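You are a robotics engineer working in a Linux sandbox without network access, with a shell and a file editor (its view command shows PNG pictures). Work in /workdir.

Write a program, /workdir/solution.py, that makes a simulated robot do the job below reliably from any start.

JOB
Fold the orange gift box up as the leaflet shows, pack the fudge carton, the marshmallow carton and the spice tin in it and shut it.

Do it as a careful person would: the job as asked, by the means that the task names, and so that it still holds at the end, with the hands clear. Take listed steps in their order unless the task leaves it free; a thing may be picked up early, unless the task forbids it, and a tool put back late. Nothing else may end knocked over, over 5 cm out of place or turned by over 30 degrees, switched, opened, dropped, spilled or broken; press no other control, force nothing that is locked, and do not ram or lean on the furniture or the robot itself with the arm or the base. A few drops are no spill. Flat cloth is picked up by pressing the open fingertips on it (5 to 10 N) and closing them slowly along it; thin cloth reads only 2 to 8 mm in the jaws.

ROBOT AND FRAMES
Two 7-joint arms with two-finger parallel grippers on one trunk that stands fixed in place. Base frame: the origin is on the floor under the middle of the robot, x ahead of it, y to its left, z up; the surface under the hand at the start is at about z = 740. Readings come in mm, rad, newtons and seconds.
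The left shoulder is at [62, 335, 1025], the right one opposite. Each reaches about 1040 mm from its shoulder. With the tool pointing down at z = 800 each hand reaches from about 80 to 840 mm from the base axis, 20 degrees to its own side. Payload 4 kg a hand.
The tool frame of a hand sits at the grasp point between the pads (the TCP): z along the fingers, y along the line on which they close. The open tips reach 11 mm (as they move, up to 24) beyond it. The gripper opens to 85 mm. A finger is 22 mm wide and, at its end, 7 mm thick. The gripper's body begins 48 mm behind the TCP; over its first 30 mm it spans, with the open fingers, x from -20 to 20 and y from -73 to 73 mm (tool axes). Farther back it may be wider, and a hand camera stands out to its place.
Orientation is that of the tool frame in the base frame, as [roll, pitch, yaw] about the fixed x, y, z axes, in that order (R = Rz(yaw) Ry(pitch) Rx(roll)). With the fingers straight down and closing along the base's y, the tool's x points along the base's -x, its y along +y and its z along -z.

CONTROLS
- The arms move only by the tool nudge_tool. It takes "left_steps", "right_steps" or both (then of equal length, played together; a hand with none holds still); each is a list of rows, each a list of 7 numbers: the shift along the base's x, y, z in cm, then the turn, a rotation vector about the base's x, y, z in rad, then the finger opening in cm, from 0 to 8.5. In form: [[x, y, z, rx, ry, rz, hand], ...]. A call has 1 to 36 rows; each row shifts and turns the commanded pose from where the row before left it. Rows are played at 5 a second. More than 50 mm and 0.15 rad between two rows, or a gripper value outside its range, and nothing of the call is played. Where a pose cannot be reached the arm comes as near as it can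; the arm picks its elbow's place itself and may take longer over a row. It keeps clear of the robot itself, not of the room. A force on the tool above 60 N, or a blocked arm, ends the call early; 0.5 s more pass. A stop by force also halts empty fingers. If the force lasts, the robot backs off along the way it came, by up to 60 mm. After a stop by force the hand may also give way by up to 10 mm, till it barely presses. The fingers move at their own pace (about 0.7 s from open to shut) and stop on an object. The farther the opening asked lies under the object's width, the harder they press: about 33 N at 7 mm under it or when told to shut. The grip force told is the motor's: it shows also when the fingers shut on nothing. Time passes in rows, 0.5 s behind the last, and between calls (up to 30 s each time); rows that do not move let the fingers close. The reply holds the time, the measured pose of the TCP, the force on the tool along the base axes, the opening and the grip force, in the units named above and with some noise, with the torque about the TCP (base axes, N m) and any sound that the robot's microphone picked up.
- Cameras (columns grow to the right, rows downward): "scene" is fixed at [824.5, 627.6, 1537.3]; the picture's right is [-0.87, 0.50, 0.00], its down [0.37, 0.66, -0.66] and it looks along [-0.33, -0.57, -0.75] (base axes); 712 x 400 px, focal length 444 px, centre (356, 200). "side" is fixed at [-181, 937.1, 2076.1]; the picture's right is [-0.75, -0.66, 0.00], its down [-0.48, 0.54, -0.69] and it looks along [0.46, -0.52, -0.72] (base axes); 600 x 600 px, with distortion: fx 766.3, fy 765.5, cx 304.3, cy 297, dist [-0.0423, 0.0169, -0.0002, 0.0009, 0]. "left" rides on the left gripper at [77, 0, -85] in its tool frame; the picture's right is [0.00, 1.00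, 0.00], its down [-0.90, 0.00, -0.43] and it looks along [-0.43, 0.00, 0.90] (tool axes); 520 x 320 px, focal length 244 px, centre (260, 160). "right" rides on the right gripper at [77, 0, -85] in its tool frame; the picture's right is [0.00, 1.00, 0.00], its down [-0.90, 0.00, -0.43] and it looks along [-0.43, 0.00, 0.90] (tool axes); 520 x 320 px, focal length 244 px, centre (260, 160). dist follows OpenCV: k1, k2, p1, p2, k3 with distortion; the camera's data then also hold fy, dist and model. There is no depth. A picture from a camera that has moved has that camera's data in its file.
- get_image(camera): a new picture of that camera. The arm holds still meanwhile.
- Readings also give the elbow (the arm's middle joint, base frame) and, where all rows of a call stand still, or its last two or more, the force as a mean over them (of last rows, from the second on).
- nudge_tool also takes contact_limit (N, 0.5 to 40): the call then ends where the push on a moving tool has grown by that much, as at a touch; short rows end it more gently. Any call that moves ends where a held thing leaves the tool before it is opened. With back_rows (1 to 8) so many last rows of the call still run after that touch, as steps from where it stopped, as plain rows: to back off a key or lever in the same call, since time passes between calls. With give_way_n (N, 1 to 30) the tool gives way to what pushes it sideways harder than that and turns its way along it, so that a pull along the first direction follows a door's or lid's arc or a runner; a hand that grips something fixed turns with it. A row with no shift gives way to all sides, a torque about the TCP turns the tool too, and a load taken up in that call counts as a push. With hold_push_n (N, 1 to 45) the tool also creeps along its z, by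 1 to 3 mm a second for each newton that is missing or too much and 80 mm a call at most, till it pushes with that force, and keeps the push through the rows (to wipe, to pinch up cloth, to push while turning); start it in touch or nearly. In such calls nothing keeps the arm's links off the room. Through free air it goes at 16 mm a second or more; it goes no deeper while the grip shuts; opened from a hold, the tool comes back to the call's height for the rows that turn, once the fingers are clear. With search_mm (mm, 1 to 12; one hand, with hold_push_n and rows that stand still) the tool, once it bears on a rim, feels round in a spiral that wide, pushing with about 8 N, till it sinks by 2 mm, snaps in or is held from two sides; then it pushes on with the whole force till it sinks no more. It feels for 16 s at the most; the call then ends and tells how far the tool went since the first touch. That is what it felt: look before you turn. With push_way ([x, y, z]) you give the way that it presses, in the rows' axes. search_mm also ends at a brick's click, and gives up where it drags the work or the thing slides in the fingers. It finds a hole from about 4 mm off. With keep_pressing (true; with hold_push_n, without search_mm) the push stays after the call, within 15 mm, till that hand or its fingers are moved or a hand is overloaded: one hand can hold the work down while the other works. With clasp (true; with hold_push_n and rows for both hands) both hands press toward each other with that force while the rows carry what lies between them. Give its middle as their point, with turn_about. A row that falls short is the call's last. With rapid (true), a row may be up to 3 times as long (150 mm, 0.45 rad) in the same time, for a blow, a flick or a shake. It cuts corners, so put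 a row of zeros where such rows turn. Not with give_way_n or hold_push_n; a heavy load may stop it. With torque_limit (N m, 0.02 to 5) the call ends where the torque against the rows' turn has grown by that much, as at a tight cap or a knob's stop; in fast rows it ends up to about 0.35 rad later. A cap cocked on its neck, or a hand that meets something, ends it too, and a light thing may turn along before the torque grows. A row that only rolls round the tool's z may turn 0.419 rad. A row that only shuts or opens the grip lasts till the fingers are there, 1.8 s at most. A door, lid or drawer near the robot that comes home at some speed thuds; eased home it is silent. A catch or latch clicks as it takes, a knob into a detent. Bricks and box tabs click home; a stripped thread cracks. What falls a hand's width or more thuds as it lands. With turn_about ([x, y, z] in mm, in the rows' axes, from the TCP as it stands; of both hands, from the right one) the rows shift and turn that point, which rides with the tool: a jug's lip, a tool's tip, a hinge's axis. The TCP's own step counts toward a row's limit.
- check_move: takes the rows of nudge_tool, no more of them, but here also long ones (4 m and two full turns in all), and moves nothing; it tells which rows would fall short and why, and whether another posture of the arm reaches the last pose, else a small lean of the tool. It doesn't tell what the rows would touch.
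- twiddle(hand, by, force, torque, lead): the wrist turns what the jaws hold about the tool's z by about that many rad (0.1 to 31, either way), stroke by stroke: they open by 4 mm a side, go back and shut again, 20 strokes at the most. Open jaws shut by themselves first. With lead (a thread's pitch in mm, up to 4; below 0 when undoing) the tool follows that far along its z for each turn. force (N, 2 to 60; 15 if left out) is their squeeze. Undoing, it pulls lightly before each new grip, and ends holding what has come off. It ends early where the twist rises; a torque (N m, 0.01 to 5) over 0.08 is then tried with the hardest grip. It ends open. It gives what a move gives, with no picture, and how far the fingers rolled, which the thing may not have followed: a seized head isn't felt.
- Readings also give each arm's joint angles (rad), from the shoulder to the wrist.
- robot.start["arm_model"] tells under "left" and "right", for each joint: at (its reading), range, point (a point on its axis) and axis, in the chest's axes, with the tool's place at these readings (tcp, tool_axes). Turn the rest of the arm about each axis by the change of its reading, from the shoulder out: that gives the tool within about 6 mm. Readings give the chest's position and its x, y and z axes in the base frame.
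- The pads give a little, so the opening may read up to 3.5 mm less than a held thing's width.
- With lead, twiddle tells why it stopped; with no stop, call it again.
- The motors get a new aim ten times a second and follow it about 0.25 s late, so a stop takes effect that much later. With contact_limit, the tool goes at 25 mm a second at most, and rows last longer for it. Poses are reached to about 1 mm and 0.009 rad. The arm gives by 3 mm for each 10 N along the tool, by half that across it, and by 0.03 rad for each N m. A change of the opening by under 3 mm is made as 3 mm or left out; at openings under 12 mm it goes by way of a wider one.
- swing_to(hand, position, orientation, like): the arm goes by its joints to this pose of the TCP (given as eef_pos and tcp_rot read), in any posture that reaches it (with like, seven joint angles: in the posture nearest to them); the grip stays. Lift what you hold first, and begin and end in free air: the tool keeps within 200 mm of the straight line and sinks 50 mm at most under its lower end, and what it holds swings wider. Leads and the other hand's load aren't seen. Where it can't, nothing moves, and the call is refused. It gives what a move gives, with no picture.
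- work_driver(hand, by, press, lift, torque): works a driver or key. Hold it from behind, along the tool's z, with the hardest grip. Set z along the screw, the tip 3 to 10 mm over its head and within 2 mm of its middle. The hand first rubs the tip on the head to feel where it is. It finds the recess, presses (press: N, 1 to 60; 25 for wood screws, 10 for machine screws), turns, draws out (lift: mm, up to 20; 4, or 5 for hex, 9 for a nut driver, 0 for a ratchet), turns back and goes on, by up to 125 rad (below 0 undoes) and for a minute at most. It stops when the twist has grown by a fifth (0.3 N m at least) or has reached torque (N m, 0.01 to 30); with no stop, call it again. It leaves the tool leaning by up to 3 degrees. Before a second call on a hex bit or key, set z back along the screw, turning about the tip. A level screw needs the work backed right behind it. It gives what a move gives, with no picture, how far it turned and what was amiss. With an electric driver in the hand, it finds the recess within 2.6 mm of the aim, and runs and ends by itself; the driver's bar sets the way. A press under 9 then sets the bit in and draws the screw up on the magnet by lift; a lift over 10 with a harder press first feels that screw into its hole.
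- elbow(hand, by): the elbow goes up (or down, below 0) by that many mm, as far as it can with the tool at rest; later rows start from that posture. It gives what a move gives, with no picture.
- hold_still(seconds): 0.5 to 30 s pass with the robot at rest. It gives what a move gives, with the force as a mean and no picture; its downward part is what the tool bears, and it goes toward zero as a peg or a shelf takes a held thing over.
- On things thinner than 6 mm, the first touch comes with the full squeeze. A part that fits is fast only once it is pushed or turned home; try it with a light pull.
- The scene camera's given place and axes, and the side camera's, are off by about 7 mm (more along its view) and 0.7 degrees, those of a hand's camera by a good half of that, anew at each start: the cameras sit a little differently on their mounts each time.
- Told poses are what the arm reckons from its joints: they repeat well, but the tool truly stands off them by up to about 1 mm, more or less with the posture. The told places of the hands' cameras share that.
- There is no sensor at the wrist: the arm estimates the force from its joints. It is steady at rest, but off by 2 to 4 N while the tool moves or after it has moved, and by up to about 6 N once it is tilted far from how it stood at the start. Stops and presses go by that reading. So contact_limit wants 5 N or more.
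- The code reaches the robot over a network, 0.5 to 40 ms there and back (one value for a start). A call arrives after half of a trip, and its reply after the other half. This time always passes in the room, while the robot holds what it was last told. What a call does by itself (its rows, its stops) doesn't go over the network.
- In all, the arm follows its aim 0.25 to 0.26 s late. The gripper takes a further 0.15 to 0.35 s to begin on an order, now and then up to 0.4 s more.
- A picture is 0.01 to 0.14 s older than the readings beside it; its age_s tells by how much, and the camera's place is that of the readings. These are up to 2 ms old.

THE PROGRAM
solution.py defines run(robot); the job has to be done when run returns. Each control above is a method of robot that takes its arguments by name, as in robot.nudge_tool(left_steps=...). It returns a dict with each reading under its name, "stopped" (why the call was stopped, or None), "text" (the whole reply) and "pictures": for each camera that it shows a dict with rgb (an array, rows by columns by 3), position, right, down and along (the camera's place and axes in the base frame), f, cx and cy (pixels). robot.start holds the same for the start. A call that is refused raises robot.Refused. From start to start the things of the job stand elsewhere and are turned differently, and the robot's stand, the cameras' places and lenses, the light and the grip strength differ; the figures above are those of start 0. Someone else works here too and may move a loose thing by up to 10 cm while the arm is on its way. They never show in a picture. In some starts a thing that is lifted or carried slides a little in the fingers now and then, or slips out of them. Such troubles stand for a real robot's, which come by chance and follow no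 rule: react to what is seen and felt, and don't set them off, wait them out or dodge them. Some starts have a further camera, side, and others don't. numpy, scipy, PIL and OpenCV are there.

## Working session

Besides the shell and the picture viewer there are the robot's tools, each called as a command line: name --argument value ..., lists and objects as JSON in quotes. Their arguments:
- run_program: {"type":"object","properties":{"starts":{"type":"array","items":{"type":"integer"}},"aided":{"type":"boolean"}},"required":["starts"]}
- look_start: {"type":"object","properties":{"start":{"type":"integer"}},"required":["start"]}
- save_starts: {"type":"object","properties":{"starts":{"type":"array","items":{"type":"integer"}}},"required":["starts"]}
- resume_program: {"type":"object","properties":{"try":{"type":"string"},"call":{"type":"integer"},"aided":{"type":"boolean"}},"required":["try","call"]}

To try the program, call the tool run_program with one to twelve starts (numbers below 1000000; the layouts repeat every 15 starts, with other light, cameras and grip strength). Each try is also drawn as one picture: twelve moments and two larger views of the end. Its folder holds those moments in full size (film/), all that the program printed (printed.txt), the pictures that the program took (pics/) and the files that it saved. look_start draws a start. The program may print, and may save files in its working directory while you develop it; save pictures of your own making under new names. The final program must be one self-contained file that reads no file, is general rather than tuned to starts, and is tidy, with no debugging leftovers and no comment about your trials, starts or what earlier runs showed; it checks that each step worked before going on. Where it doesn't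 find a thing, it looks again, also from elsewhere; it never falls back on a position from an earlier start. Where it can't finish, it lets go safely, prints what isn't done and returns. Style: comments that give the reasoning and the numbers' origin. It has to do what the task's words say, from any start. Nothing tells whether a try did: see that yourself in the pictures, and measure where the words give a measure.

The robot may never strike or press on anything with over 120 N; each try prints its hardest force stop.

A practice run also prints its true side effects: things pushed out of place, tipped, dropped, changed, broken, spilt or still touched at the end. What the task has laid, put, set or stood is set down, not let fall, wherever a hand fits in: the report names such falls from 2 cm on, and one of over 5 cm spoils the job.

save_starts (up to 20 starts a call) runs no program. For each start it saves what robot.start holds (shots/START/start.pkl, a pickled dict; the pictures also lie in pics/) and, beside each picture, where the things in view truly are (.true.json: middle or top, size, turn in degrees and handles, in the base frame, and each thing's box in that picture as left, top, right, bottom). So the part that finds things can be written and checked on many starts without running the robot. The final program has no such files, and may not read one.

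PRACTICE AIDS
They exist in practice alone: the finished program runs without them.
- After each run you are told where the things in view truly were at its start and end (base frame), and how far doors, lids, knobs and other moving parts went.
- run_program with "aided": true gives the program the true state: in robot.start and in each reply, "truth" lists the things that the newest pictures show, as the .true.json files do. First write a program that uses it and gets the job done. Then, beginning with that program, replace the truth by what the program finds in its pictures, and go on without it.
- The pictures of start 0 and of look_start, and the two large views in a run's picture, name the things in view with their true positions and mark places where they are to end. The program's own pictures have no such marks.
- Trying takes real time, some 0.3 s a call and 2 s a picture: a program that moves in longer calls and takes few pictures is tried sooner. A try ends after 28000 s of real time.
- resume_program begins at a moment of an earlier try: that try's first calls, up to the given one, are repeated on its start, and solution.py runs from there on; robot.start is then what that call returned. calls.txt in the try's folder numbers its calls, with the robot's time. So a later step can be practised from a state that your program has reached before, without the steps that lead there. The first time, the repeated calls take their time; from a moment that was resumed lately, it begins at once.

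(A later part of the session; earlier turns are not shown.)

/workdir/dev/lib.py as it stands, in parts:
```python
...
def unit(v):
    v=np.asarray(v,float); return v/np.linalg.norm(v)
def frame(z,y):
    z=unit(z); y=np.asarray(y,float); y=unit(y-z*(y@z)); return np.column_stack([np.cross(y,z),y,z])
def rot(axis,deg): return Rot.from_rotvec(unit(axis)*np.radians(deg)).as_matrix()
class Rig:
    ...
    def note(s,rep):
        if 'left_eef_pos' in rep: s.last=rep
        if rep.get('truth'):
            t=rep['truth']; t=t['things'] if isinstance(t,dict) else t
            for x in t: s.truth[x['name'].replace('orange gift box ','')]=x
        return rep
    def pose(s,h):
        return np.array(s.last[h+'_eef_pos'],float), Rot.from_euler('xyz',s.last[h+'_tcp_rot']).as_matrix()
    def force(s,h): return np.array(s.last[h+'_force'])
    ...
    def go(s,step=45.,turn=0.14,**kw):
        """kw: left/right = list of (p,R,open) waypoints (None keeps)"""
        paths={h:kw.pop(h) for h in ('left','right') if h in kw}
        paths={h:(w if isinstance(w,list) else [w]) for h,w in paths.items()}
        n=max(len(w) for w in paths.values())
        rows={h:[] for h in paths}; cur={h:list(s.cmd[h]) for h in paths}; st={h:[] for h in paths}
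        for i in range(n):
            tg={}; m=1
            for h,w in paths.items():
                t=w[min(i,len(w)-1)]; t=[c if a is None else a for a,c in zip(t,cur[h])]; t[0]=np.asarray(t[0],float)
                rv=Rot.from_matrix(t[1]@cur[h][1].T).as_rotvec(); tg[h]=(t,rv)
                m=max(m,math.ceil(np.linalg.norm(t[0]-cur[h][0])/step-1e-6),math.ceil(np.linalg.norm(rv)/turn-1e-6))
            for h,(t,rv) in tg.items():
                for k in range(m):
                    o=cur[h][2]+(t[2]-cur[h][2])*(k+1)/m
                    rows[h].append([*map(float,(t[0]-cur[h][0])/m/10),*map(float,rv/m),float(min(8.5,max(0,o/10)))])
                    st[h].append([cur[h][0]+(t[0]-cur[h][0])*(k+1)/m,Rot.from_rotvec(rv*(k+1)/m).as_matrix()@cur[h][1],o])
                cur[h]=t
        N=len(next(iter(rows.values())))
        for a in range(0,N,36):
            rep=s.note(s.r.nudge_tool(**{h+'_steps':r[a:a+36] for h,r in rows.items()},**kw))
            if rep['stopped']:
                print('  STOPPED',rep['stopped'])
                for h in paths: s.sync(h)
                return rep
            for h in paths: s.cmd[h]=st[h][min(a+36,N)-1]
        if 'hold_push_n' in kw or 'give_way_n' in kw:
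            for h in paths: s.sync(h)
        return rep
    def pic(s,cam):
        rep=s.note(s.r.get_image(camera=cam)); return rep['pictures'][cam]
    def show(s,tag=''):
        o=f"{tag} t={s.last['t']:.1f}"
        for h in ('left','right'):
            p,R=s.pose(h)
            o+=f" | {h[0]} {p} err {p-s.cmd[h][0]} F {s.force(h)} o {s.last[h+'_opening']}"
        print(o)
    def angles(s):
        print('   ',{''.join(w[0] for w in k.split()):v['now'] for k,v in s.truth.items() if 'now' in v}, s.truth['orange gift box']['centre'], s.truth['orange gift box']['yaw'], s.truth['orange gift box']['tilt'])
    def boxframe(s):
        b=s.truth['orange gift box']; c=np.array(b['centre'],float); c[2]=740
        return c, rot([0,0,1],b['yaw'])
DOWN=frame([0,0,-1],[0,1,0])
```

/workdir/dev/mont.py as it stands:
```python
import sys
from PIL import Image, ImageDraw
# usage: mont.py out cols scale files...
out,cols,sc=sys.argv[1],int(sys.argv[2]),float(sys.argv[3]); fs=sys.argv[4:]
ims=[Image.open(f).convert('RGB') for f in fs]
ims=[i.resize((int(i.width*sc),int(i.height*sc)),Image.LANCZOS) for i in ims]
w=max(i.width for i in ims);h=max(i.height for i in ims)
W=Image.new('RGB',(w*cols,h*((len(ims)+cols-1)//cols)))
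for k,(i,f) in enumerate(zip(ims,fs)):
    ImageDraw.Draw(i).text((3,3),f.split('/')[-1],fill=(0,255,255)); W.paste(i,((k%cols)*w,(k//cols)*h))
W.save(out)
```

View /tmp/a.png

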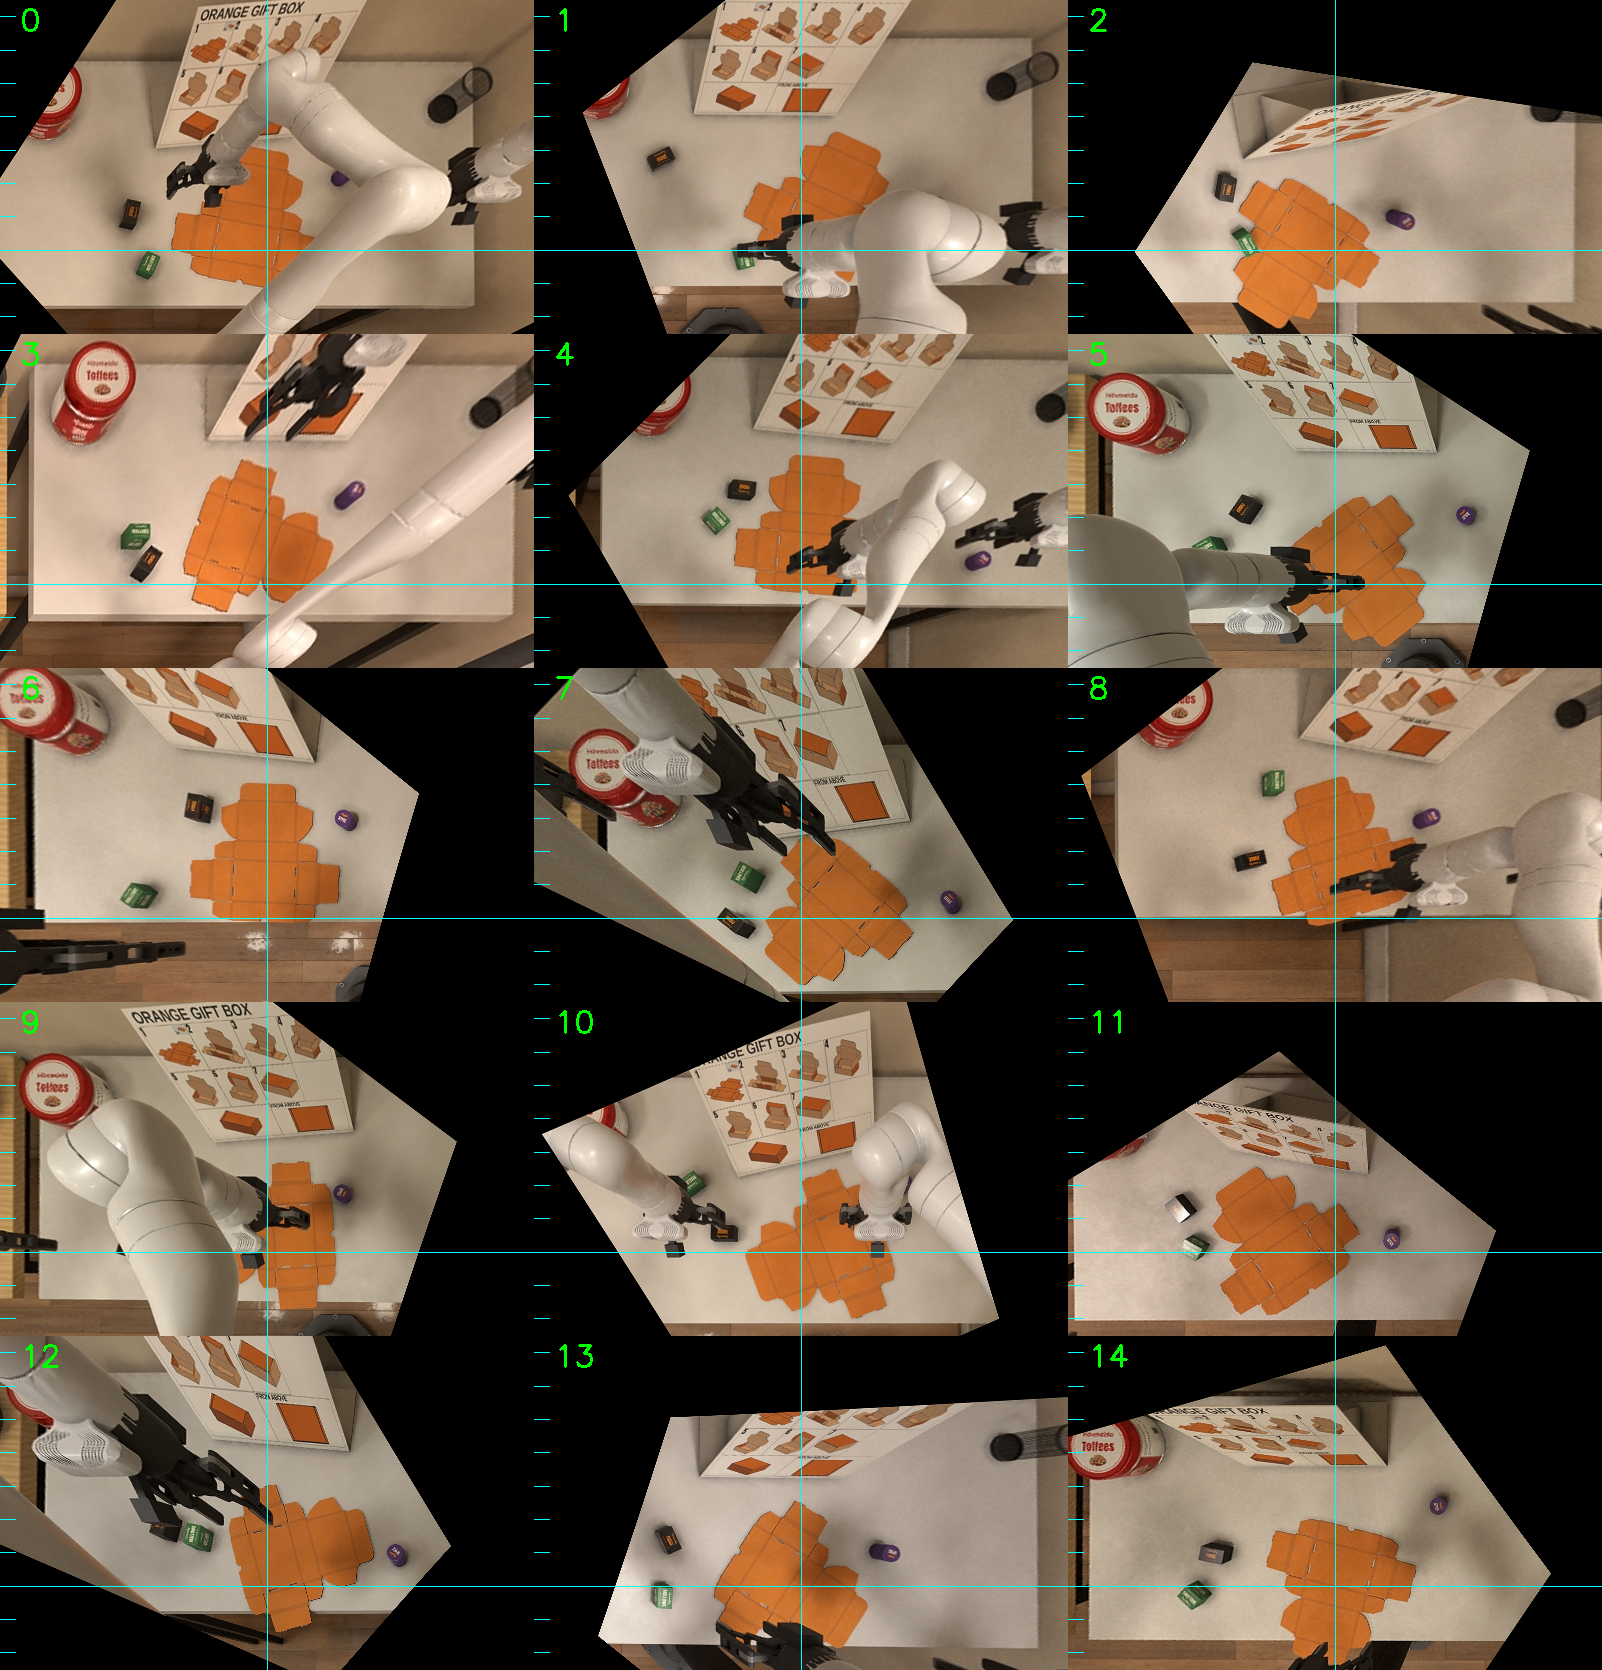

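```bash
cd /workdir/dev && cat >> lib.py <<'E'
class Arm:
    def __init__(s,start,h):
        m=start['arm_model'][h]; s.h=h
        C=np.array(start['chest axes'],float).T; c=np.array(start['chest position'],float)
        s.q0=np.array(m['at']); s.rng=np.array(m['range'])
        s.pt=np.array(m['point'])@C.T+c; s.ax=np.array([unit(C@a) for a in np.array(m['axis'])])
        s.p0=C@np.array(m['tcp'])+c; s.R0=C@np.array(m['tool_axes']).T
    def fk(s,q):
        Rs=Rot.from_rotvec(s.ax*(q-s.q0)[:,None]).as_matrix()
        R=np.eye(3); t=np.zeros(3); P=[];A=[]
        for Ri,pt,ax in zip(Rs,s.pt,s.ax):
            P.append(R@pt+t);A.append(R@ax)
            t=t+R@(pt-Ri@pt); R=R@Ri
        return R@s.p0+t,R@s.R0,np.array(P),np.array(A)
    def ik(s,p,R,q,pref=None,it=80):
        q=np.array(q,float)
        for i in range(it):
            pp,RR,P,A=s.fk(q)
            e=np.r_[(p-pp)/300,Rot.from_matrix(R@RR.T).as_rotvec()]
            J=np.vstack([np.cross(A,pp-P).T/300,A.T])
            Ji=J.T@np.linalg.inv(J@J.T+1e-3*np.eye(6))
            d=Ji@e
            if pref is not None and i<it-15: d+=0.3*(np.eye(7)-Ji@J)@(pref-q)*np.array([0,0,1,0,0,0,0]).sum() 
            q=np.clip(q+d/max(1,np.abs(d).max()/.3),s.rng[:,0]+.03,s.rng[:,1]-.03)
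        return q,np.linalg.norm(e[:3])*300,np.linalg.norm(e[3:])
def swing(g,h,p,R,like=None):
    sg=1 if h=='left' else -1
    if like is None:
        a=Arm(g.r.start,h); q0=np.array([-0.2 if h=='right' else 0.2,.5,0,1.5,0,1.2,0]); 
        like,e,_=a.ik(np.array(p,float),R,q0)
        print('swing',h,like.round(2).tolist(),round(e,1))
    rep=g.note(g.r.swing_to(hand=h,position=[float(x) for x in p],orientation=[float(x) for x in Rot.from_matrix(R).as_euler('xyz')],like=[float(x) for x in like]))
    g.cmd[h][:2]=[np.array(p,float),R]
    return rep
def odd(rep):
    return [l for l in rep['text'].split('\n') if not any(l.startswith(k) for k in ('t:','left_','right_','chest','left joints','right joints'))]
def tool(az,lean=0,lean_az=0):
    """tool x at azimuth az; body leans by `lean` toward azimuth lean_az"""
    R=rot([0,0,1],az+180)@DOWN
    a=np.radians(lean_az); return rot([-np.sin(a),np.cos(a),0],lean)@R
E
python3 - <<'E'
import re
s=open('/workdir/dev/lib.py').read()
s=s.replace("            if rep['stopped']:\n","            if odd(rep): print('  TEXT',odd(rep))\n            if rep['stopped']:\n")
open('/workdir/dev/lib.py','w').write(s)
E
cat > e2.py <<'E'
def run(robot):
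    g=Rig(robot)
    c,B=g.boxframe(); U,V,Z=B.T; az=np.degrees(np.arctan2(V[1],V[0]))
    W=lambda u,v,z: c+B@np.array([u,v,z],float)
    swing(g,'left',[480,300,980],tool(0)); swing(g,'right',[450,-200,980],tool(0)); g.show()
    print(g.last['left_joint angles'],g.last['right_joint angles'])
    # tip length, shut
    g.go(right=([400,-200,775],tool(0),0)); g.go(right=(None,None,0)); g.show('above')
    for z in (768,766,765,764,763,762,761):
        g.go(right=([400,-200,z],None,None)); g.show(f'z{z}')
    g.go(right=([400,-200,850],None,None)); g.show()
    # holder
    RL=tool(az+90,35,az+45)
    tip=lambda p,R: p-R[:,2]*24
    g.go(left=(tip(W(-40,10,60),RL),RL,0)); g.go(left=(tip(W(-40,10,15),RL),RL,0)); g.show('hold above')
    g.go(left=(None,None,None),hold_push_n=20,keep_pressing=True,push_way=[0,0,-1]) if False else None
    for z in (10,8,6,4,2,0):
        g.go(left=(tip(W(-40,10,z),RL),RL,0)); g.show(f'hold {z}')
    g.angles()
    RR=tool(az-90)
    g.go(right=[(tip(W(50,-140,60),RR),RR,0),(tip(W(50,-135,1.0),RR),RR,0)]); g.show('beside')
    for d in (131,129,128,127,126,125,124):
        g.go(right=(tip(W(50,-d,1.0),RR),RR,0)); g.show(f'v {d}'); g.angles()
        if (g.force('right')@V)<-6: break
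    L=d-7-61.5
    for a in (5,10,15,20,30,40,50,60):
        r=np.radians(a)
        g.go(right=(tip(W(50,-61.5-7-L*np.cos(r),1.0+L*np.sin(r)),RR),RR,0)); g.show(f'a {a}'); g.angles()
    g.pic('scene'); g.pic('right')
    g.go(right=(tip(W(50,-150,50),RR),RR,0)); g.angles()
    g.note(robot.hold_still(seconds=10)); g.angles()
E
cat lib.py e2.py > ../solution.py
```

```text
(no output)
```

run_program --starts '[0]' --aided true

```text
start 0: the program ran to its end; ended at 60 s after 40 calls; force stops 0; side effects: gift box is still touched; picture: runs/003_start0/film.png
truly, at the start (base frame, mm): orange gift box middle [525.0, 51.0, 741.0], turned -100.0 degrees; fudge carton middle [605.0, 407.0, 755.0], turned 167.0 degrees; orange gift box inside top [529.0, 50.0, 743.0], turned -100.0 degrees; marshmallow carton middle [453.0, 354.0, 756.0], turned -24.0 degrees; spice tin middle [722.0, -229.0, 756.0], turned -171.0 degrees; orange gift box left inner wall middle [559.0, 240.0, 741.0], turned to 0.0 degrees (shut 90.0, open 0.0); orange gift box left wall top middle [553.0, 208.0, 741.0], turned to 0.0 degrees (shut 90.0, open 0.0); orange gift box left front ear middle [459.0, 187.0, 741.0], turned to -0.0 degrees (shut 90.0, open 0.0); orange gift box left outer wall middle [548.0, 177.0, 741.0], turned to 0.0 degrees (shut 90.0, open 0.0); orange gift box right inner wall middle [490.0, -137.0, 741.0], turned to 0.0 degrees (shut 90.0, open 0.0); orange gift box right wall top middle [496.0, -106.0, 741.0], turned to 0.0 degrees (shut 90.0, open 0.0); orange gift box right front ear middle [415.0, -53.0, 741.0], turned to -0.0 degrees (shut 90.0, open 0.0); orange gift box right outer wall middle [502.0, -74.0, 741.0], turned to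 0.0 degrees (shut 90.0, open 0.0); orange gift box left back ear middle [634.0, 155.0, 741.0], turned to 0.0 degrees (shut 90.0, open 0.0); orange gift box right back ear middle [591.0, -85.0, 741.0], turned to 0.0 degrees (shut 90.0, open 0.0); orange gift box front wall middle [436.0, 67.0, 741.0], turned to 0.0 degrees (shut 90.0, open 0.0)
truly, at the end (base frame, mm): orange gift box middle [525.0, 51.0, 741.0], turned -100.0 degrees; fudge carton middle [605.0, 407.0, 755.0], turned 167.0 degrees; orange gift box inside top [529.0, 50.0, 743.0], turned -100.0 degrees; marshmallow carton middle [453.0, 354.0, 756.0], turned -24.0 degrees; spice tin middle [722.0, -229.0, 756.0], turned -171.0 degrees; orange gift box left outer wall middle [548.0, 176.0, 741.0], turned to 0.0 degrees (shut 90.0, open 0.0); orange gift box back wall middle [614.0, 35.0, 741.0], turned to 0.0 degrees (shut 90.0, open 0.0); orange gift box left back ear middle [635.0, 155.0, 741.0], turned to 0.0 degrees (shut 90.0, open 0.0); orange gift box front wall middle [436.0, 67.0, 741.0], turned to 0.0 degrees (shut 90.0, open 0.0); orange gift box left wall top middle [554.0, 208.0, 742.0], turned to -0.0 degrees (shut 90.0, open 0.0); orange gift box right front ear middle [415.0, -53.0, 742.0], turned to -0.0 degrees (shut 90.0, open 0.0); orange gift box left front ear middle [459.0, 187.0, 742.0], turned to 0.0 degrees (shut 90.0, open 0.0); orange gift box left inner wall middle [560.0, 240.0, 742.0], turned to -0.0 degrees (shut 90.0, open 0.0); orange gift box lid middle [702.0, 19.0, 742.0], turned to -0.0 degrees (shut 90.0, open 0.0); orange gift box left lid wing middle [722.0, 125.0, 741.0], turned to 0.0 degrees (shut 90.0, open 0.0); orange gift box right outer wall middle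 [502.0, -74.0, 741.0], turned to 0.0 degrees (shut 90.0, open 0.0)
truly, parts that move: orange gift box left inner wall turns from 90 (shut) to 0 (open) degrees: 0 at the start, 0 to 0 on the way, -0 at the end; orange gift box left wall top turns from 90 (shut) to 0 (open) degrees: 0 at the start, 0 to 0 on the way, -0 at the end; orange gift box left front ear turns from 90 (shut) to 0 (open) degrees: -0 at the start, -0 to -0 on the way, 0 at the end; orange gift box left outer wall turns from 90 (shut) to 0 (open) degrees: 0 at the start, 0 to 0 on the way, 0 at the end; orange gift box right inner wall turns from 90 (shut) to 0 (open) degrees: 0 at the start, 0 to 0 on the way, -0 at the end; orange gift box right wall top turns from 90 (shut) to 0 (open) degrees: 0 at the start, 0 to 0 on the way, -0 at the end; orange gift box right front ear turns from 90 (shut) to 0 (open) degrees: -0 at the start, -0 to -0 on the way, -0 at the end; orange gift box right outer wall turns from 90 (shut) to 0 (open) degrees: 0 at the start, 0 to 0 on the way, 0 at the end
0.0
    {'liw': -0.0, 'lwt': -0.0, 'lfe': 0.0, 'low': 0.0, 'riw': -0.0, 'rwt': -0.0, 'rfe': -0.0, 'row': 0.0, 'lbe': 0.0, 'rbe': 0.0, 'fw': 0.0, 'rlw': 0.0, 'bw': 0.0, 'l': -0.0, 'llw': 0.0} [525.0, 51.0, 741.0] -100.0 0
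a 20 t=45.3 | l [553.   96.4 767.3] err [-0.1 -0.2  7.6] F [-4.   2.7 15.2] o 0.0 | r [396.8  22.7 784.3] err [-0.7 -0.   0.3] F [-0.7  0.7 -0.6] o 0.0
    {'liw': -0.0, 'lwt': -0.0, 'lfe': 0.0, 'low': 0.0, 'riw': -0.0, 'rwt': -0.0, 'rfe': -0.0, 'row': 0.0, 'lbe': 0.0, 'rbe': 0.0, 'fw': 0.0, 'rlw': 0.0, 'bw': 0.0, 'l': -0.0, 'llw': 0.0} [525.0, 51.0, 741.0] -100.0 0
a 30 t=46.0 | l [553.   96.4 767.3] err [-0.1 -0.2  7.6] F [-3.9  2.8 15.2] o 0.0 | r [400.6  22.  793.8] err [-0.9 -0.   1. ] F [-0.4  0.9 -0.5] o 0.0
    {'liw': -0.0, 'lwt': -0.0, 'lfe': 0.0, 'low': 0.0, 'riw': -0.0, 'rwt': -0.0, 'rfe': -0.0, 'row': 0.0, 'lbe': 0.0, 'rbe': 0.0, 'fw': 0.0, 'rlw': 0.0, 'bw': 0.0, 'l': -0.0, 'llw': 0.0} [525.0, 51.0, 741.0] -100.0 0
a 40 t=46.7 | l [553.   96.4 767.3] err [-0.1 -0.2  7.6] F [-3.9  2.7 15.3] o 0.0 | r [406.5  21.3 800.8] err [-0.5  0.3  0.1] F [-0.2  0.9 -0.7] o 0.0
    {'liw': -0.0, 'lwt': -0.0, 'lfe': 0.0, 'low': 0.0, 'riw': -0.0, 'rwt': -0.0, 'rfe': -0.0, 'row': 0.0, 'lbe': 0.0, 'rbe': 0.0, 'fw': 0.0, 'rlw': 0.0, 'bw': 0.0, 'l': -0.0, 'llw': 0.0} [525.0, 51.0, 741.0] -100.0 0
a 50 t=47.4 | l [553.1  96.4 767.3] err [ 0.  -0.2  7.6] F [-3.9  2.8 15.3] o 0.0 | r [413.2  19.6 807.8] err [-0.5 -0.2  0.3] F [-0.2  0.7  0.7] o 0.0
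    {'liw': -0.0, 'lwt': -0.0, 'lfe': 0.0, 'low': 0.0, 'riw': -0.0, 'rwt': -0.0, 'rfe': -0.0, 'row': 0.0, 'lbe': 0.0, 'rbe': 0.0, 'fw': 0.0, 'rlw': 0.0, 'bw': 0.0, 'l': -0.0, 'llw': 0.0} [525.0, 51.0, 741.0] -100.0 0
a 60 t=48.1 | l [553.1  96.4 767.3] err [ 0.  -0.2  7.6] F [-3.9  2.6 15.3] o 0.0 | r [421.   18.7 813.8] err [-0.5  0.2  0.7] F [-0.2  1.1 -0.6] o 0.0
    {'liw': -0.0, 'lwt': -0.0, 'lfe': 0.0, 'low': 0.0, 'riw': -0.0, 'rwt': -0.0, 'rfe': -0.0, 'row': 0.0, 'lbe': 0.0, 'rbe': 0.0, 'fw': 0.0, 'rlw': 0.0, 'bw': 0.0, 'l': -0.0, 'llw': 0.0} [525.0, 51.0, 741.0] -100.0 0
    {'liw': -0.0, 'lwt': -0.0, 'lfe': 0.0, 'low': 0.0, 'riw': -0.0, 'rwt': -0.0, 'rfe': -0.0, 'row': 0.0, 'lbe': 0.0, 'rbe': 0.0, 'fw': 0.0, 'rlw': 0.0, 'bw': 0.0, 'l': -0.0, 'llw': 0.0} [525.0, 51.0, 741.0] -100.0 0
    {'liw': -0.0, 'lwt': -0.0, 'lfe': 0.0, 'low': 0.0, 'riw': -0.0, 'rwt': -0.0, 'rfe': -0.0, 'row': 0.0, 'lbe': 0.0, 'rbe': 0.0, 'fw': 0.0, 'rlw': 0.0, 'bw': 0.0, 'l': -0.0, 'llw': 0.0} [525.0, 51.0, 741.0] -100.0 0
```

```bash
cd /workdir; grep -v "^    {" runs/003_start0/printed.txt | cut -c1-200; P=runs/003_start0/pics; ls $P; python3 dev/mont.py /tmp/a.png 2 1.2 $P/0[3-9]*.png
```

```text
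swing left [0.11, 0.33, 0.06, 1.68, -0.02, 1.13, -0.05] 0.0
swing right [0.21, 0.32, -0.14, 1.71, 0.05, 1.12, -0.37] 0.0
 t=17.7 | l [479.8 300.3 980.6] err [-0.2  0.3  0.6] F [-0.6 -0.5  1.4] o 85.0 | r [ 449.6 -199.7  979.4] err [-0.4  0.3 -0.6] F [0.8 2.1 1.3] o 85.0
[0.101, 0.332, 0.045, 1.676, -0.016, 1.14, -0.052] [0.236, 0.311, -0.108, 1.71, 0.037, 1.119, -0.351]
above t=19.9 | l [479.8 300.3 980.6] err [-0.2  0.3  0.6] F [-0.8 -1.2  2.1] o 85.0 | r [ 400.  -200.2  775.2] err [ 0.  -0.2  0.2] F [-0.8  0.8  1.2] o 0.0
z768 t=20.6 | l [479.8 300.3 980.6] err [-0.2  0.3  0.6] F [-0.8 -1.2  2.1] o 85.0 | r [ 400.1 -199.7  767.8] err [ 0.1  0.3 -0.2] F [-0.9  0.9  0.6] o 0.0
z766 t=21.3 | l [479.8 300.3 980.6] err [-0.2  0.3  0.6] F [-0.9 -1.1  1.9] o 85.0 | r [ 399.9 -200.   765.4] err [-0.1  0.  -0.6] F [-1.   1.5  0.2] o 0.0
z765 t=22.0 | l [479.9 300.3 980.6] err [-0.1  0.3  0.6] F [-0.9 -1.3  2. ] o 85.0 | r [ 399.8 -199.9  764.7] err [-0.2  0.1 -0.3] F [-1.   1.8  0.4] o 0.0
z764 t=22.8 | l [479.8 300.3 980.6] err [-0.2  0.3  0.6] F [-0.9 -1.1  1.9] o 85.0 | r [ 399.7 -200.   764.7] err [-0.3  0.   0.7] F [-1.   1.7  0.4] o 0.0
z763 t=23.5 | l [479.8 300.3 980.6] err [-0.2  0.3  0.6] F [-0.9 -1.2  2. ] o 85.0 | r [ 400. -200.  764.] err [0. 0. 1.] F [-1.2  0.8  3.6] o 0.0
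z762 t=24.2 | l [479.8 300.3 980.6] err [-0.2  0.3  0.6] F [-0.9 -1.1  1.9] o 85.0 | r [ 400. -200.  764.] err [0. 0. 2.] F [-1.6  0.5  6.5] o 0.0
z761 t=24.9 | l [479.7 300.3 980.6] err [-0.3  0.3  0.6] F [-0.9 -1.1  1.9] o 85.0 | r [ 400. -200.  764.] err [0. 0. 3.] F [-2.1  0.3  8.9] o 0.0
 t=26.0 | l [479.8 300.2 980.5] err [-0.2  0.2  0.5] F [ 0.  -1.1  2.5] o 85.0 | r [ 399.9 -200.2  849.9] err [-0.1 -0.2 -0.1] F [0.3 1.1 0.5] o 0.0
hold above t=29.5 | l [553.   96.3 774.1] err [-0.1 -0.3 -0.6] F [-0.7  0.7 -0.7] o 0.0 | r [ 399.8 -199.9  849.7] err [-0.2  0.1 -0.3] F [ 0.7  1.3 -0.1] o 0.0
hold 10 t=30.3 | l [552.4  96.6 769.2] err [-0.7  0.  -0.5] F [-0.7  1.2  0.2] o 0.0 | r [ 399.9 -200.   849.8] err [-0.1  0.  -0.2] F [ 0.9  1.3 -0.3] o 0.0
hold 8 t=31.0 | l [552.6  96.7 768.2] err [-0.5  0.1  0.5] F [-1.2  1.1  2.7] o 0.0 | r [ 399.8 -199.9  849.8] err [-0.2  0.1 -0.2] F [0.9 1.1 0. ] o 0.0
hold 6 t=31.7 | l [552.7  96.6 767.8] err [-0.4  0.   2.1] F [-1.9  1.5  5.8] o 0.0 | r [ 399.8 -199.9  849.8] err [-0.2  0.1 -0.2] F [0.9 1.2 0. ] o 0.0
hold 4 t=32.4 | l [552.7  96.6 767.7] err [-0.4  0.   4. ] F [-2.6  2.   8. ] o 0.0 | r [ 399.7 -199.9  849.8] err [-0.3  0.1 -0.2] F [0.8 1.1 0. ] o 0.0
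hold 2 t=33.1 | l [552.8  96.6 767.5] err [-0.3  0.   5.8] F [-3.4  2.4 11.4] o 0.0 | r [ 399.7 -199.9  849.9] err [-0.3  0.1 -0.1] F [ 0.9  1.2 -0.2] o 0.0
hold 0 t=33.9 | l [552.8  96.6 767.3] err [-0.3  0.   7.6] F [-4.3  3.1 15. ] o 0.0 | r [ 399.6 -199.9  849.9] err [-0.4  0.1 -0.1] F [ 0.9  1.2 -0.2] o 0.0
beside t=37.4 | l [552.9  96.5 767.3] err [-0.2 -0.1  7.6] F [-4.2  3.1 15.3] o 0.0 | r [382.9  25.6 764.8] err [-0.5  0.4 -0.2] F [0.2 1.2 1.4] o 0.0
v 131 t=38.1 | l [552.9  96.5 767.3] err [-0.2 -0.1  7.6] F [-4.2  3.  15.2] o 0.0 | r [387.3  24.2 765.4] err [-0.  -0.3  0.4] F [-0.8  0.5 -0.5] o 0.0
v 129 t=38.8 | l [552.9  96.5 767.3] err [-0.2 -0.1  7.6] F [-4.   2.8 15.2] o 0.0 | r [388.2  24.6 765.4] err [-1.1  0.4  0.4] F [ 0.4 -0.4  0. ] o 0.0
v 128 t=39.5 | l [552.9  96.5 767.3] err [-0.2 -0.1  7.6] F [-4.1  2.9 15.3] o 0.0 | r [389.   24.  765.3] err [-1.3  0.   0.3] F [0.2 0.3 0. ] o 0.0
v 127 t=40.2 | l [553.   96.5 767.3] err [-0.1 -0.1  7.6] F [-4.1  2.8 15.2] o 0.0 | r [390.9  24.1 764.7] err [-0.3  0.3 -0.3] F [0.2 0.6 0.3] o 0.0
v 126 t=41.0 | l [553.   96.5 767.3] err [-0.1 -0.1  7.6] F [-4.   2.8 15.2] o 0.0 | r [391.4  23.5 764.9] err [-0.8 -0.1 -0.1] F [-0.3  0.9  0. ] o 0.0
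v 125 t=41.7 | l [553.   96.5 767.3] err [-0.1 -0.1  7.6] F [-3.9  2.9 15.2] o 0.0 | r [392.4  23.9 765.2] err [-0.8  0.4  0.2] F [-1.5  0.6  0. ] o 0.0
v 124 t=42.4 | l [553.   96.5 767.3] err [-0.1 -0.1  7.6] F [-3.9  2.9 15.1] o 0.0 | r [393.1  23.1 765.7] err [-1.1 -0.2  0.7] F [-1.5  0.6  0.5] o 0.0
a 5 t=43.1 | l [553.   96.5 767.3] err [-0.1 -0.1  7.6] F [-4.   2.9 15.1] o 0.0 | r [394.1  23.2 769.6] err [-0.3 -0.1 -0.2] F [-0.6  0.1 -0.7] o 0.0
a 10 t=43.8 | l [553.   96.5 767.3] err [-0.1 -0.1  7.6] F [-3.9  2.8 15.1] o 0.0 | r [394.   23.2 774.9] err [-1.   0.1  0.3] F [0.1 0.3 0.5] o 0.0
a 15 t=44.5 | l [553.   96.5 767.3] err [-0.1 -0.1  7.6] F [-3.9  2.7 15. ] o 0.0 | r [395.1  22.8 779.3] err [-1.  -0.2 -0.1] F [-1.8  0.9  0.8] o 0.0
a 20 t=45.3 | l [553.   96.4 767.3] err [-0.1 -0.2  7.6] F [-4.   2.7 15.2] o 0.0 | r [396.8  22.7 784.3] err [-0.7 -0.   0.3] F [-0.7  0.7 -0.6] o 0.0
a 30 t=46.0 | l [553.   96.4 767.3] err [-0.1 -0.2  7.6] F [-3.9  2.8 15.2] o 0.0 | r [400.6  22.  793.8] err [-0.9 -0.   1. ] F [-0.4  0.9 -0.5] o 0.0
a 40 t=46.7 | l [553.   96.4 767.3] err [-0.1 -0.2  7.6] F [-3.9  2.7 15.3] o 0.0 | r [406.5  21.3 800.8] err [-0.5  0.3  0.1] F [-0.2  0.9 -0.7] o 0.0
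a 50 t=47.4 | l [553.1  96.4 767.3] err [ 0.  -0.2  7.6] F [-3.9  2.8 15.3] o 0.0 | r [413.2  19.6 807.8] err [-0.5 -0.2  0.3] F [-0.2  0.7  0.7] o 0.0
a 60 t=48.1 | l [553.1  96.4 767.3] err [ 0.  -0.2  7.6] F [-3.9  2.6 15.3] o 0.0 | r [421.   18.7 813.8] err [-0.5  0.2  0.7] F [-0.2  1.1 -0.6] o 0.0
000_left.json
000_left.png
000_right.json
000_right.png
000_scene.json
000_scene.png
000_side.json
000_side.png
044_scene.json
044_scene.png
045_right.json
045_right.png
```

View /tmp/a.png

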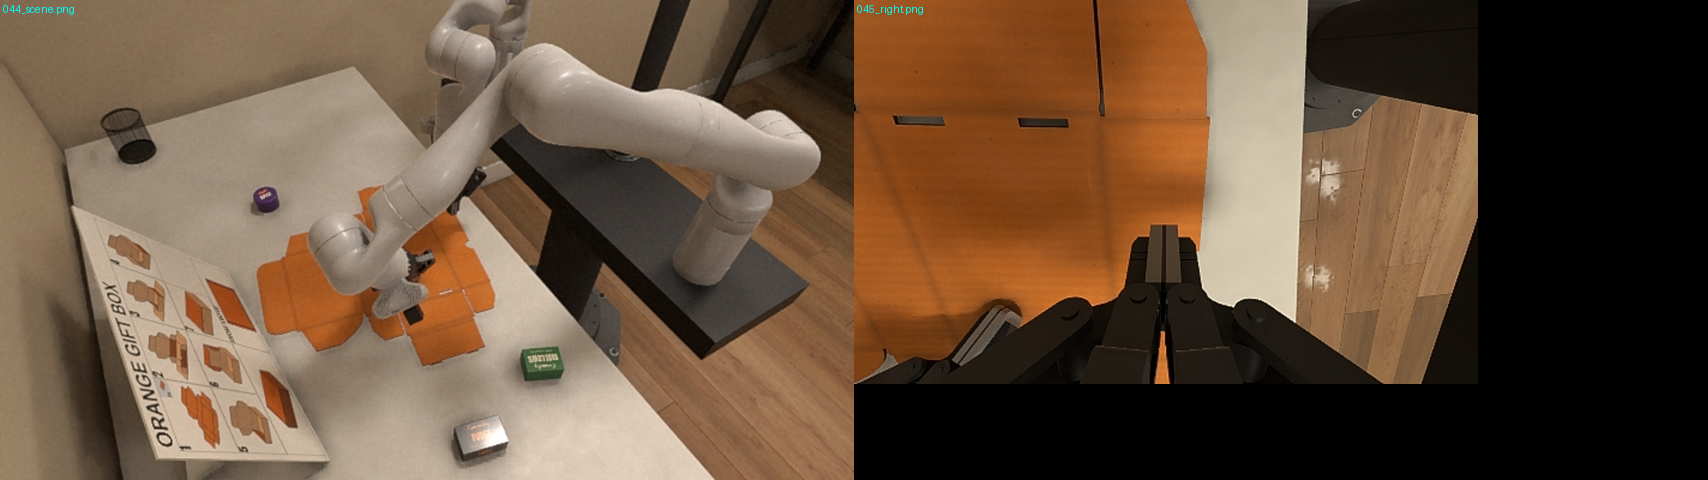

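```bash
cd /workdir/dev; grep -n "" ../runs/003_start0/calls.txt | sed -n 18,23p; cat > e3.py <<'E'
def run(robot):
    g=Rig(robot); print(robot.start.keys())
    c,B=g.boxframe(); U,V,Z=B.T; az=np.degrees(np.arctan2(V[1],V[0]))
    W=lambda u,v,z: c+B@np.array([u,v,z],float)
    tip=lambda p,R: p-R[:,2]*24
    RR=tool(az-90)
    def ang(): return g.truth['front wall']['now'], g.truth['orange gift box']['centre']
    def sh(t):
        p,R=g.pose('right'); print(t,'tip',B.T@(p+R[:,2]*24-c),'F',B.T@g.force('right'),'FL',B.T@g.force('left'),ang())
    for d in (126,124,123,122,121,120,119,118,117):
        g.go(right=(tip(W(50,-d,0.8),RR),RR,0)); sh(f'v {d}')
        if (g.force('right')@V)<-6: break
    L=d-7-61.5
    for a in (3,6,10,15,20,30,40,50,60):
        r=np.radians(a)
        g.go(right=(tip(W(50,-61.5-7-L*np.cos(r),0.8+L*np.sin(r)),RR),RR,0)); sh(f'a {a}')
    g.pic('right')
    g.go(right=(tip(W(50,-150,50),RR),RR,0)); sh('off')
    g.note(robot.hold_still(seconds=5)); sh('5s')
E
cat lib.py e3.py > ../solution.py
```

```text
18:18 32.4 s nudge_tool
19:19 33.1 s nudge_tool
20:20 33.9 s nudge_tool
21:21 37.4 s nudge_tool
22:22 38.1 s nudge_tool
23:23 38.8 s nudge_tool
```

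resume_program --try "runs/003_start0" --call 21 --aided true

```text
start 0: the program ran to its end; ended at 57 s after 21 calls; force stops 0; side effects: gift box is still touched; picture: runs/004_start0/film.png
truly, at the start (base frame, mm): orange gift box middle [525.0, 51.0, 741.0], turned -100.0 degrees; fudge carton middle [605.0, 407.0, 755.0], turned 167.0 degrees; orange gift box inside top [529.0, 50.0, 743.0], turned -100.0 degrees; marshmallow carton middle [453.0, 354.0, 756.0], turned -24.0 degrees; spice tin middle [722.0, -229.0, 756.0], turned -171.0 degrees; orange gift box left inner wall middle [559.0, 240.0, 741.0], turned to 0.0 degrees (shut 90.0, open 0.0); orange gift box left wall top middle [553.0, 208.0, 741.0], turned to 0.0 degrees (shut 90.0, open 0.0); orange gift box left front ear middle [459.0, 187.0, 741.0], turned to -0.0 degrees (shut 90.0, open 0.0); orange gift box left outer wall middle [548.0, 177.0, 741.0], turned to 0.0 degrees (shut 90.0, open 0.0); orange gift box right inner wall middle [490.0, -137.0, 741.0], turned to 0.0 degrees (shut 90.0, open 0.0); orange gift box right wall top middle [496.0, -106.0, 741.0], turned to 0.0 degrees (shut 90.0, open 0.0); orange gift box right front ear middle [415.0, -53.0, 741.0], turned to -0.0 degrees (shut 90.0, open 0.0); orange gift box right outer wall middle [502.0, -74.0, 741.0], turned to 0.0 degrees (shut 90.0, open 0.0); orange gift box left back ear middle [634.0, 155.0, 741.0], turned to 0.0 degrees (shut 90.0, open 0.0); orange gift box right back ear middle [591.0, -85.0, 741.0], turned to 0.0 degrees (shut 90.0, open 0.0); orange gift box front wall middle [436.0, 67.0, 741.0], turned to 0.0 degrees (shut 90.0, open 0.0)
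truly, at the end (base frame, mm): orange gift box middle [525.0, 51.0, 741.0], turned -100.0 degrees; fudge carton middle [605.0, 407.0, 755.0], turned 167.0 degrees; orange gift box inside top [529.0, 50.0, 743.0], turned -100.0 degrees; marshmallow carton middle [453.0, 354.0, 756.0], turned -24.0 degrees; spice tin middle [722.0, -229.0, 756.0], turned -171.0 degrees; orange gift box left outer wall middle [548.0, 176.0, 741.0], turned to 0.0 degrees (shut 90.0, open 0.0); orange gift box back wall middle [614.0, 35.0, 741.0], turned to 0.0 degrees (shut 90.0, open 0.0); orange gift box left back ear middle [635.0, 155.0, 741.0], turned to 0.0 degrees (shut 90.0, open 0.0); orange gift box front wall middle [436.0, 67.0, 741.0], turned to 0.0 degrees (shut 90.0, open 0.0); orange gift box left wall top middle [554.0, 208.0, 742.0], turned to -0.0 degrees (shut 90.0, open 0.0); orange gift box right front ear middle [415.0, -53.0, 742.0], turned to -0.0 degrees (shut 90.0, open 0.0); orange gift box left front ear middle [459.0, 187.0, 742.0], turned to 0.0 degrees (shut 90.0, open 0.0); orange gift box left inner wall middle [559.0, 240.0, 742.0], turned to -0.0 degrees (shut 90.0, open 0.0); orange gift box lid middle [702.0, 19.0, 742.0], turned to -0.0 degrees (shut 90.0, open 0.0); orange gift box left lid wing middle [722.0, 125.0, 741.0], turned to 0.0 degrees (shut 90.0, open 0.0); orange gift box right outer wall middle [502.0, -75.0, 741.0], turned to 0.0 degrees (shut 90.0, open 0.0)
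truly, parts that move: orange gift box left inner wall turns from 90 (shut) to 0 (open) degrees: 0 at the start, 0 to 0 on the way, -0 at the end; orange gift box left wall top turns from 90 (shut) to 0 (open) degrees: 0 at the start, 0 to 0 on the way, -0 at the end; orange gift box left front ear turns from 90 (shut) to 0 (open) degrees: -0 at the start, -0 to -0 on the way, 0 at the end; orange gift box left outer wall turns from 90 (shut) to 0 (open) degrees: 0 at the start, 0 to 0 on the way, 0 at the end; orange gift box right inner wall turns from 90 (shut) to 0 (open) degrees: 0 at the start, 0 to 0 on the way, -0 at the end; orange gift box right wall top turns from 90 (shut) to 0 (open) degrees: 0 at the start, 0 to 0 on the way, -0 at the end; orange gift box right front ear turns from 90 (shut) to 0 (open) degrees: -0 at the start, -0 to -0 on the way, -0 at the end; orange gift box right outer wall turns from 90 (shut) to 0 (open) degrees: 0 at the start, 0 to 0 on the way, 0 at the end
dict_keys(['stopped', 'text', 't', 'left_eef_pos', 'left_tcp_rot', 'left_force', 'left_moment', 'left_opening', 'left_grasp_force', 'left_joint angles', 'left_elbow', 'right_eef_pos', 'right_tcp_rot', 'right_force', 'right_moment', 'right_opening', 'right_grasp_force', 'right_joint angles', 'right_elbow', "right joints allow a turn about the tool's z of", 'chest position', 'chest axes', 'truth', 'pictures', 'arm_model'])
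v 126 tip [  50.7 -125.9    0.9] F [ 0.4 -1.5 -0.1] FL [-2.1 -4.5 15. ] (0.0, [525.0, 51.0, 741.0])
v 124 tip [  50.3 -125.3    2. ] F [ 1.8 -1.6  1.6] FL [-2.  -4.5 15.2] (0.0, [525.0, 51.0, 741.0])
v 123 tip [  50.  -124.     2.4] F [ 1.1 -2.8  3.1] FL [-2.  -4.4 15.1] (0.0, [525.0, 51.0, 741.0])
v 122 tip [  50.  -123.4    2.4] F [ 0.4 -3.1  3.7] FL [-2.  -4.3 15. ] (-0.0, [525.0, 51.0, 741.0])
v 121 tip [  50.  -122.4    2.5] F [ 0.4 -3.   3.7] FL [-2.1 -4.3 15. ] (-0.0, [525.0, 51.0, 741.0])
v 120 tip [  50.1 -122.1    2.6] F [ 0.5 -3.3  4.3] FL [-2.1 -4.3 15. ] (-0.0, [525.0, 51.0, 741.0])
v 119 tip [  49.5 -119.6    2.6] F [-0.4 -1.8  3.6] FL [-2.1 -4.3 15.1] (0.0, [525.0, 51.0, 741.0])
v 118 tip [  49.9 -118.6    3. ] F [-0.2 -2.2  3.4] FL [-2.1 -4.3 15. ] (0.0, [525.0, 51.0, 741.0])
v 117 tip [  49.8 -118.1    2.8] F [-0.  -2.7  3.6] FL [-2.  -4.3 15. ] (-0.0, [525.0, 51.0, 741.0])
a 3 tip [  50.  -117.8    2.8] F [-0.6 -2.  -0.1] FL [-1.8 -4.1 15. ] (0.0, [525.0, 51.0, 741.0])
a 6 tip [  50.9 -116.8    6.3] F [-0.3 -1.  -0.9] FL [-1.9 -4.3 15. ] (0.0, [525.0, 51.0, 741.0])
a 10 tip [  50.1 -115.9    9.4] F [-0.6 -0.8 -0.4] FL [-2.  -4.1 15. ] (0.0, [525.0, 51.0, 741.0])
a 15 tip [  50.7 -115.    13.9] F [-0.4 -1.2 -1.6] FL [-2.  -4.1 15.2] (0.0, [525.0, 51.0, 741.0])
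a 20 tip [  50.8 -114.    17.7] F [-1.4 -0.1 -0.9] FL [-2.  -4.2 15.2] (0.0, [525.0, 51.0, 741.0])
a 30 tip [  50.1 -110.4   25.8] F [-0.6  0.4 -1.2] FL [-1.8 -4.2 15. ] (0.0, [525.0, 51.0, 741.0])
a 40 tip [  50.  -105.8   32.5] F [-0.5 -0.9  1.1] FL [-1.8 -4.  15. ] (0.0, [525.0, 51.0, 741.0])
a 50 tip [ 50.  -99.8  38.4] F [-1.7  1.3  0.4] FL [-1.9 -4.  14.8] (0.0, [525.0, 51.0, 741.0])
a 60 tip [ 50.2 -92.7  43.2] F [-1.  -0.7  0.6] FL [-2.  -4.2 15.3] (0.0, [525.0, 51.0, 741.0])
off tip [  50.9 -149.7   50. ] F [-1.5  0.9  1.3] FL [-1.8 -3.7 14.8] (0.0, [525.0, 51.0, 741.0])
5s tip [  50.8 -150.    50.1] F [-1.4  0.5  0.9] FL [-1.9 -3.9 15.1] (0.0, [525.0, 51.0, 741.0])
```

```bash
cd /workdir/dev; cat >> lib.py <<'E'
CAM_P=np.array([77,0,-85.]); CAM_R=np.array([[0,1,0],[-0.9026,0,-0.4303],[-0.4303,0,0.9026]]).T
def campose(eye,target,down):
    al=unit(np.asarray(target,float)-eye); d=np.asarray(down,float); d=unit(d-al*(d@al))
    R=np.column_stack([np.cross(d,al),d,al])@CAM_R.T
    return np.asarray(eye,float)-R@CAM_P,R
E
cat > e4.py <<'E'
def run(robot):
    g=Rig(robot)
    # right hand points left, level; left camera looks down on it
    R=frame([0,1,0],[1,0,0])
    if R[2,0]<0: R=frame([0,1,0],[-1,0,0])
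    swing(g,'right',[550,-50,860],R); g.go(right=(None,None,0))
    p,RL=campose(np.array([550,-20,1130.]),[550,-60,860],[0,1,0]); 
    g.go(left=(p,RL,85)); g.show(); g.pic('left')
    g.go(right=(None,None,40)); g.pic('left')
    g.go(right=(None,None,85)); g.pic('left')
    g.go(right=(None,rot([0,1,0],90)@R,0)); g.show(); g.pic('left')
    g.go(right=(None,R,20)); g.show()
    p,RL=campose(np.array([550,-25,1000.]),[550,-25,860],[0,1,0]); 
    g.go(left=(p,RL,85)); g.show(); g.pic('left')
    g.go(right=(None,rot([0,1,0],90)@R,20)); g.show(); g.pic('left')
    g.go(right=(None,rot([0,1,0],45)@R,20)); g.show(); g.pic('left'); g.pic('scene')
E
cat lib.py e4.py > ../solution.py
```

```text
(no output)
```

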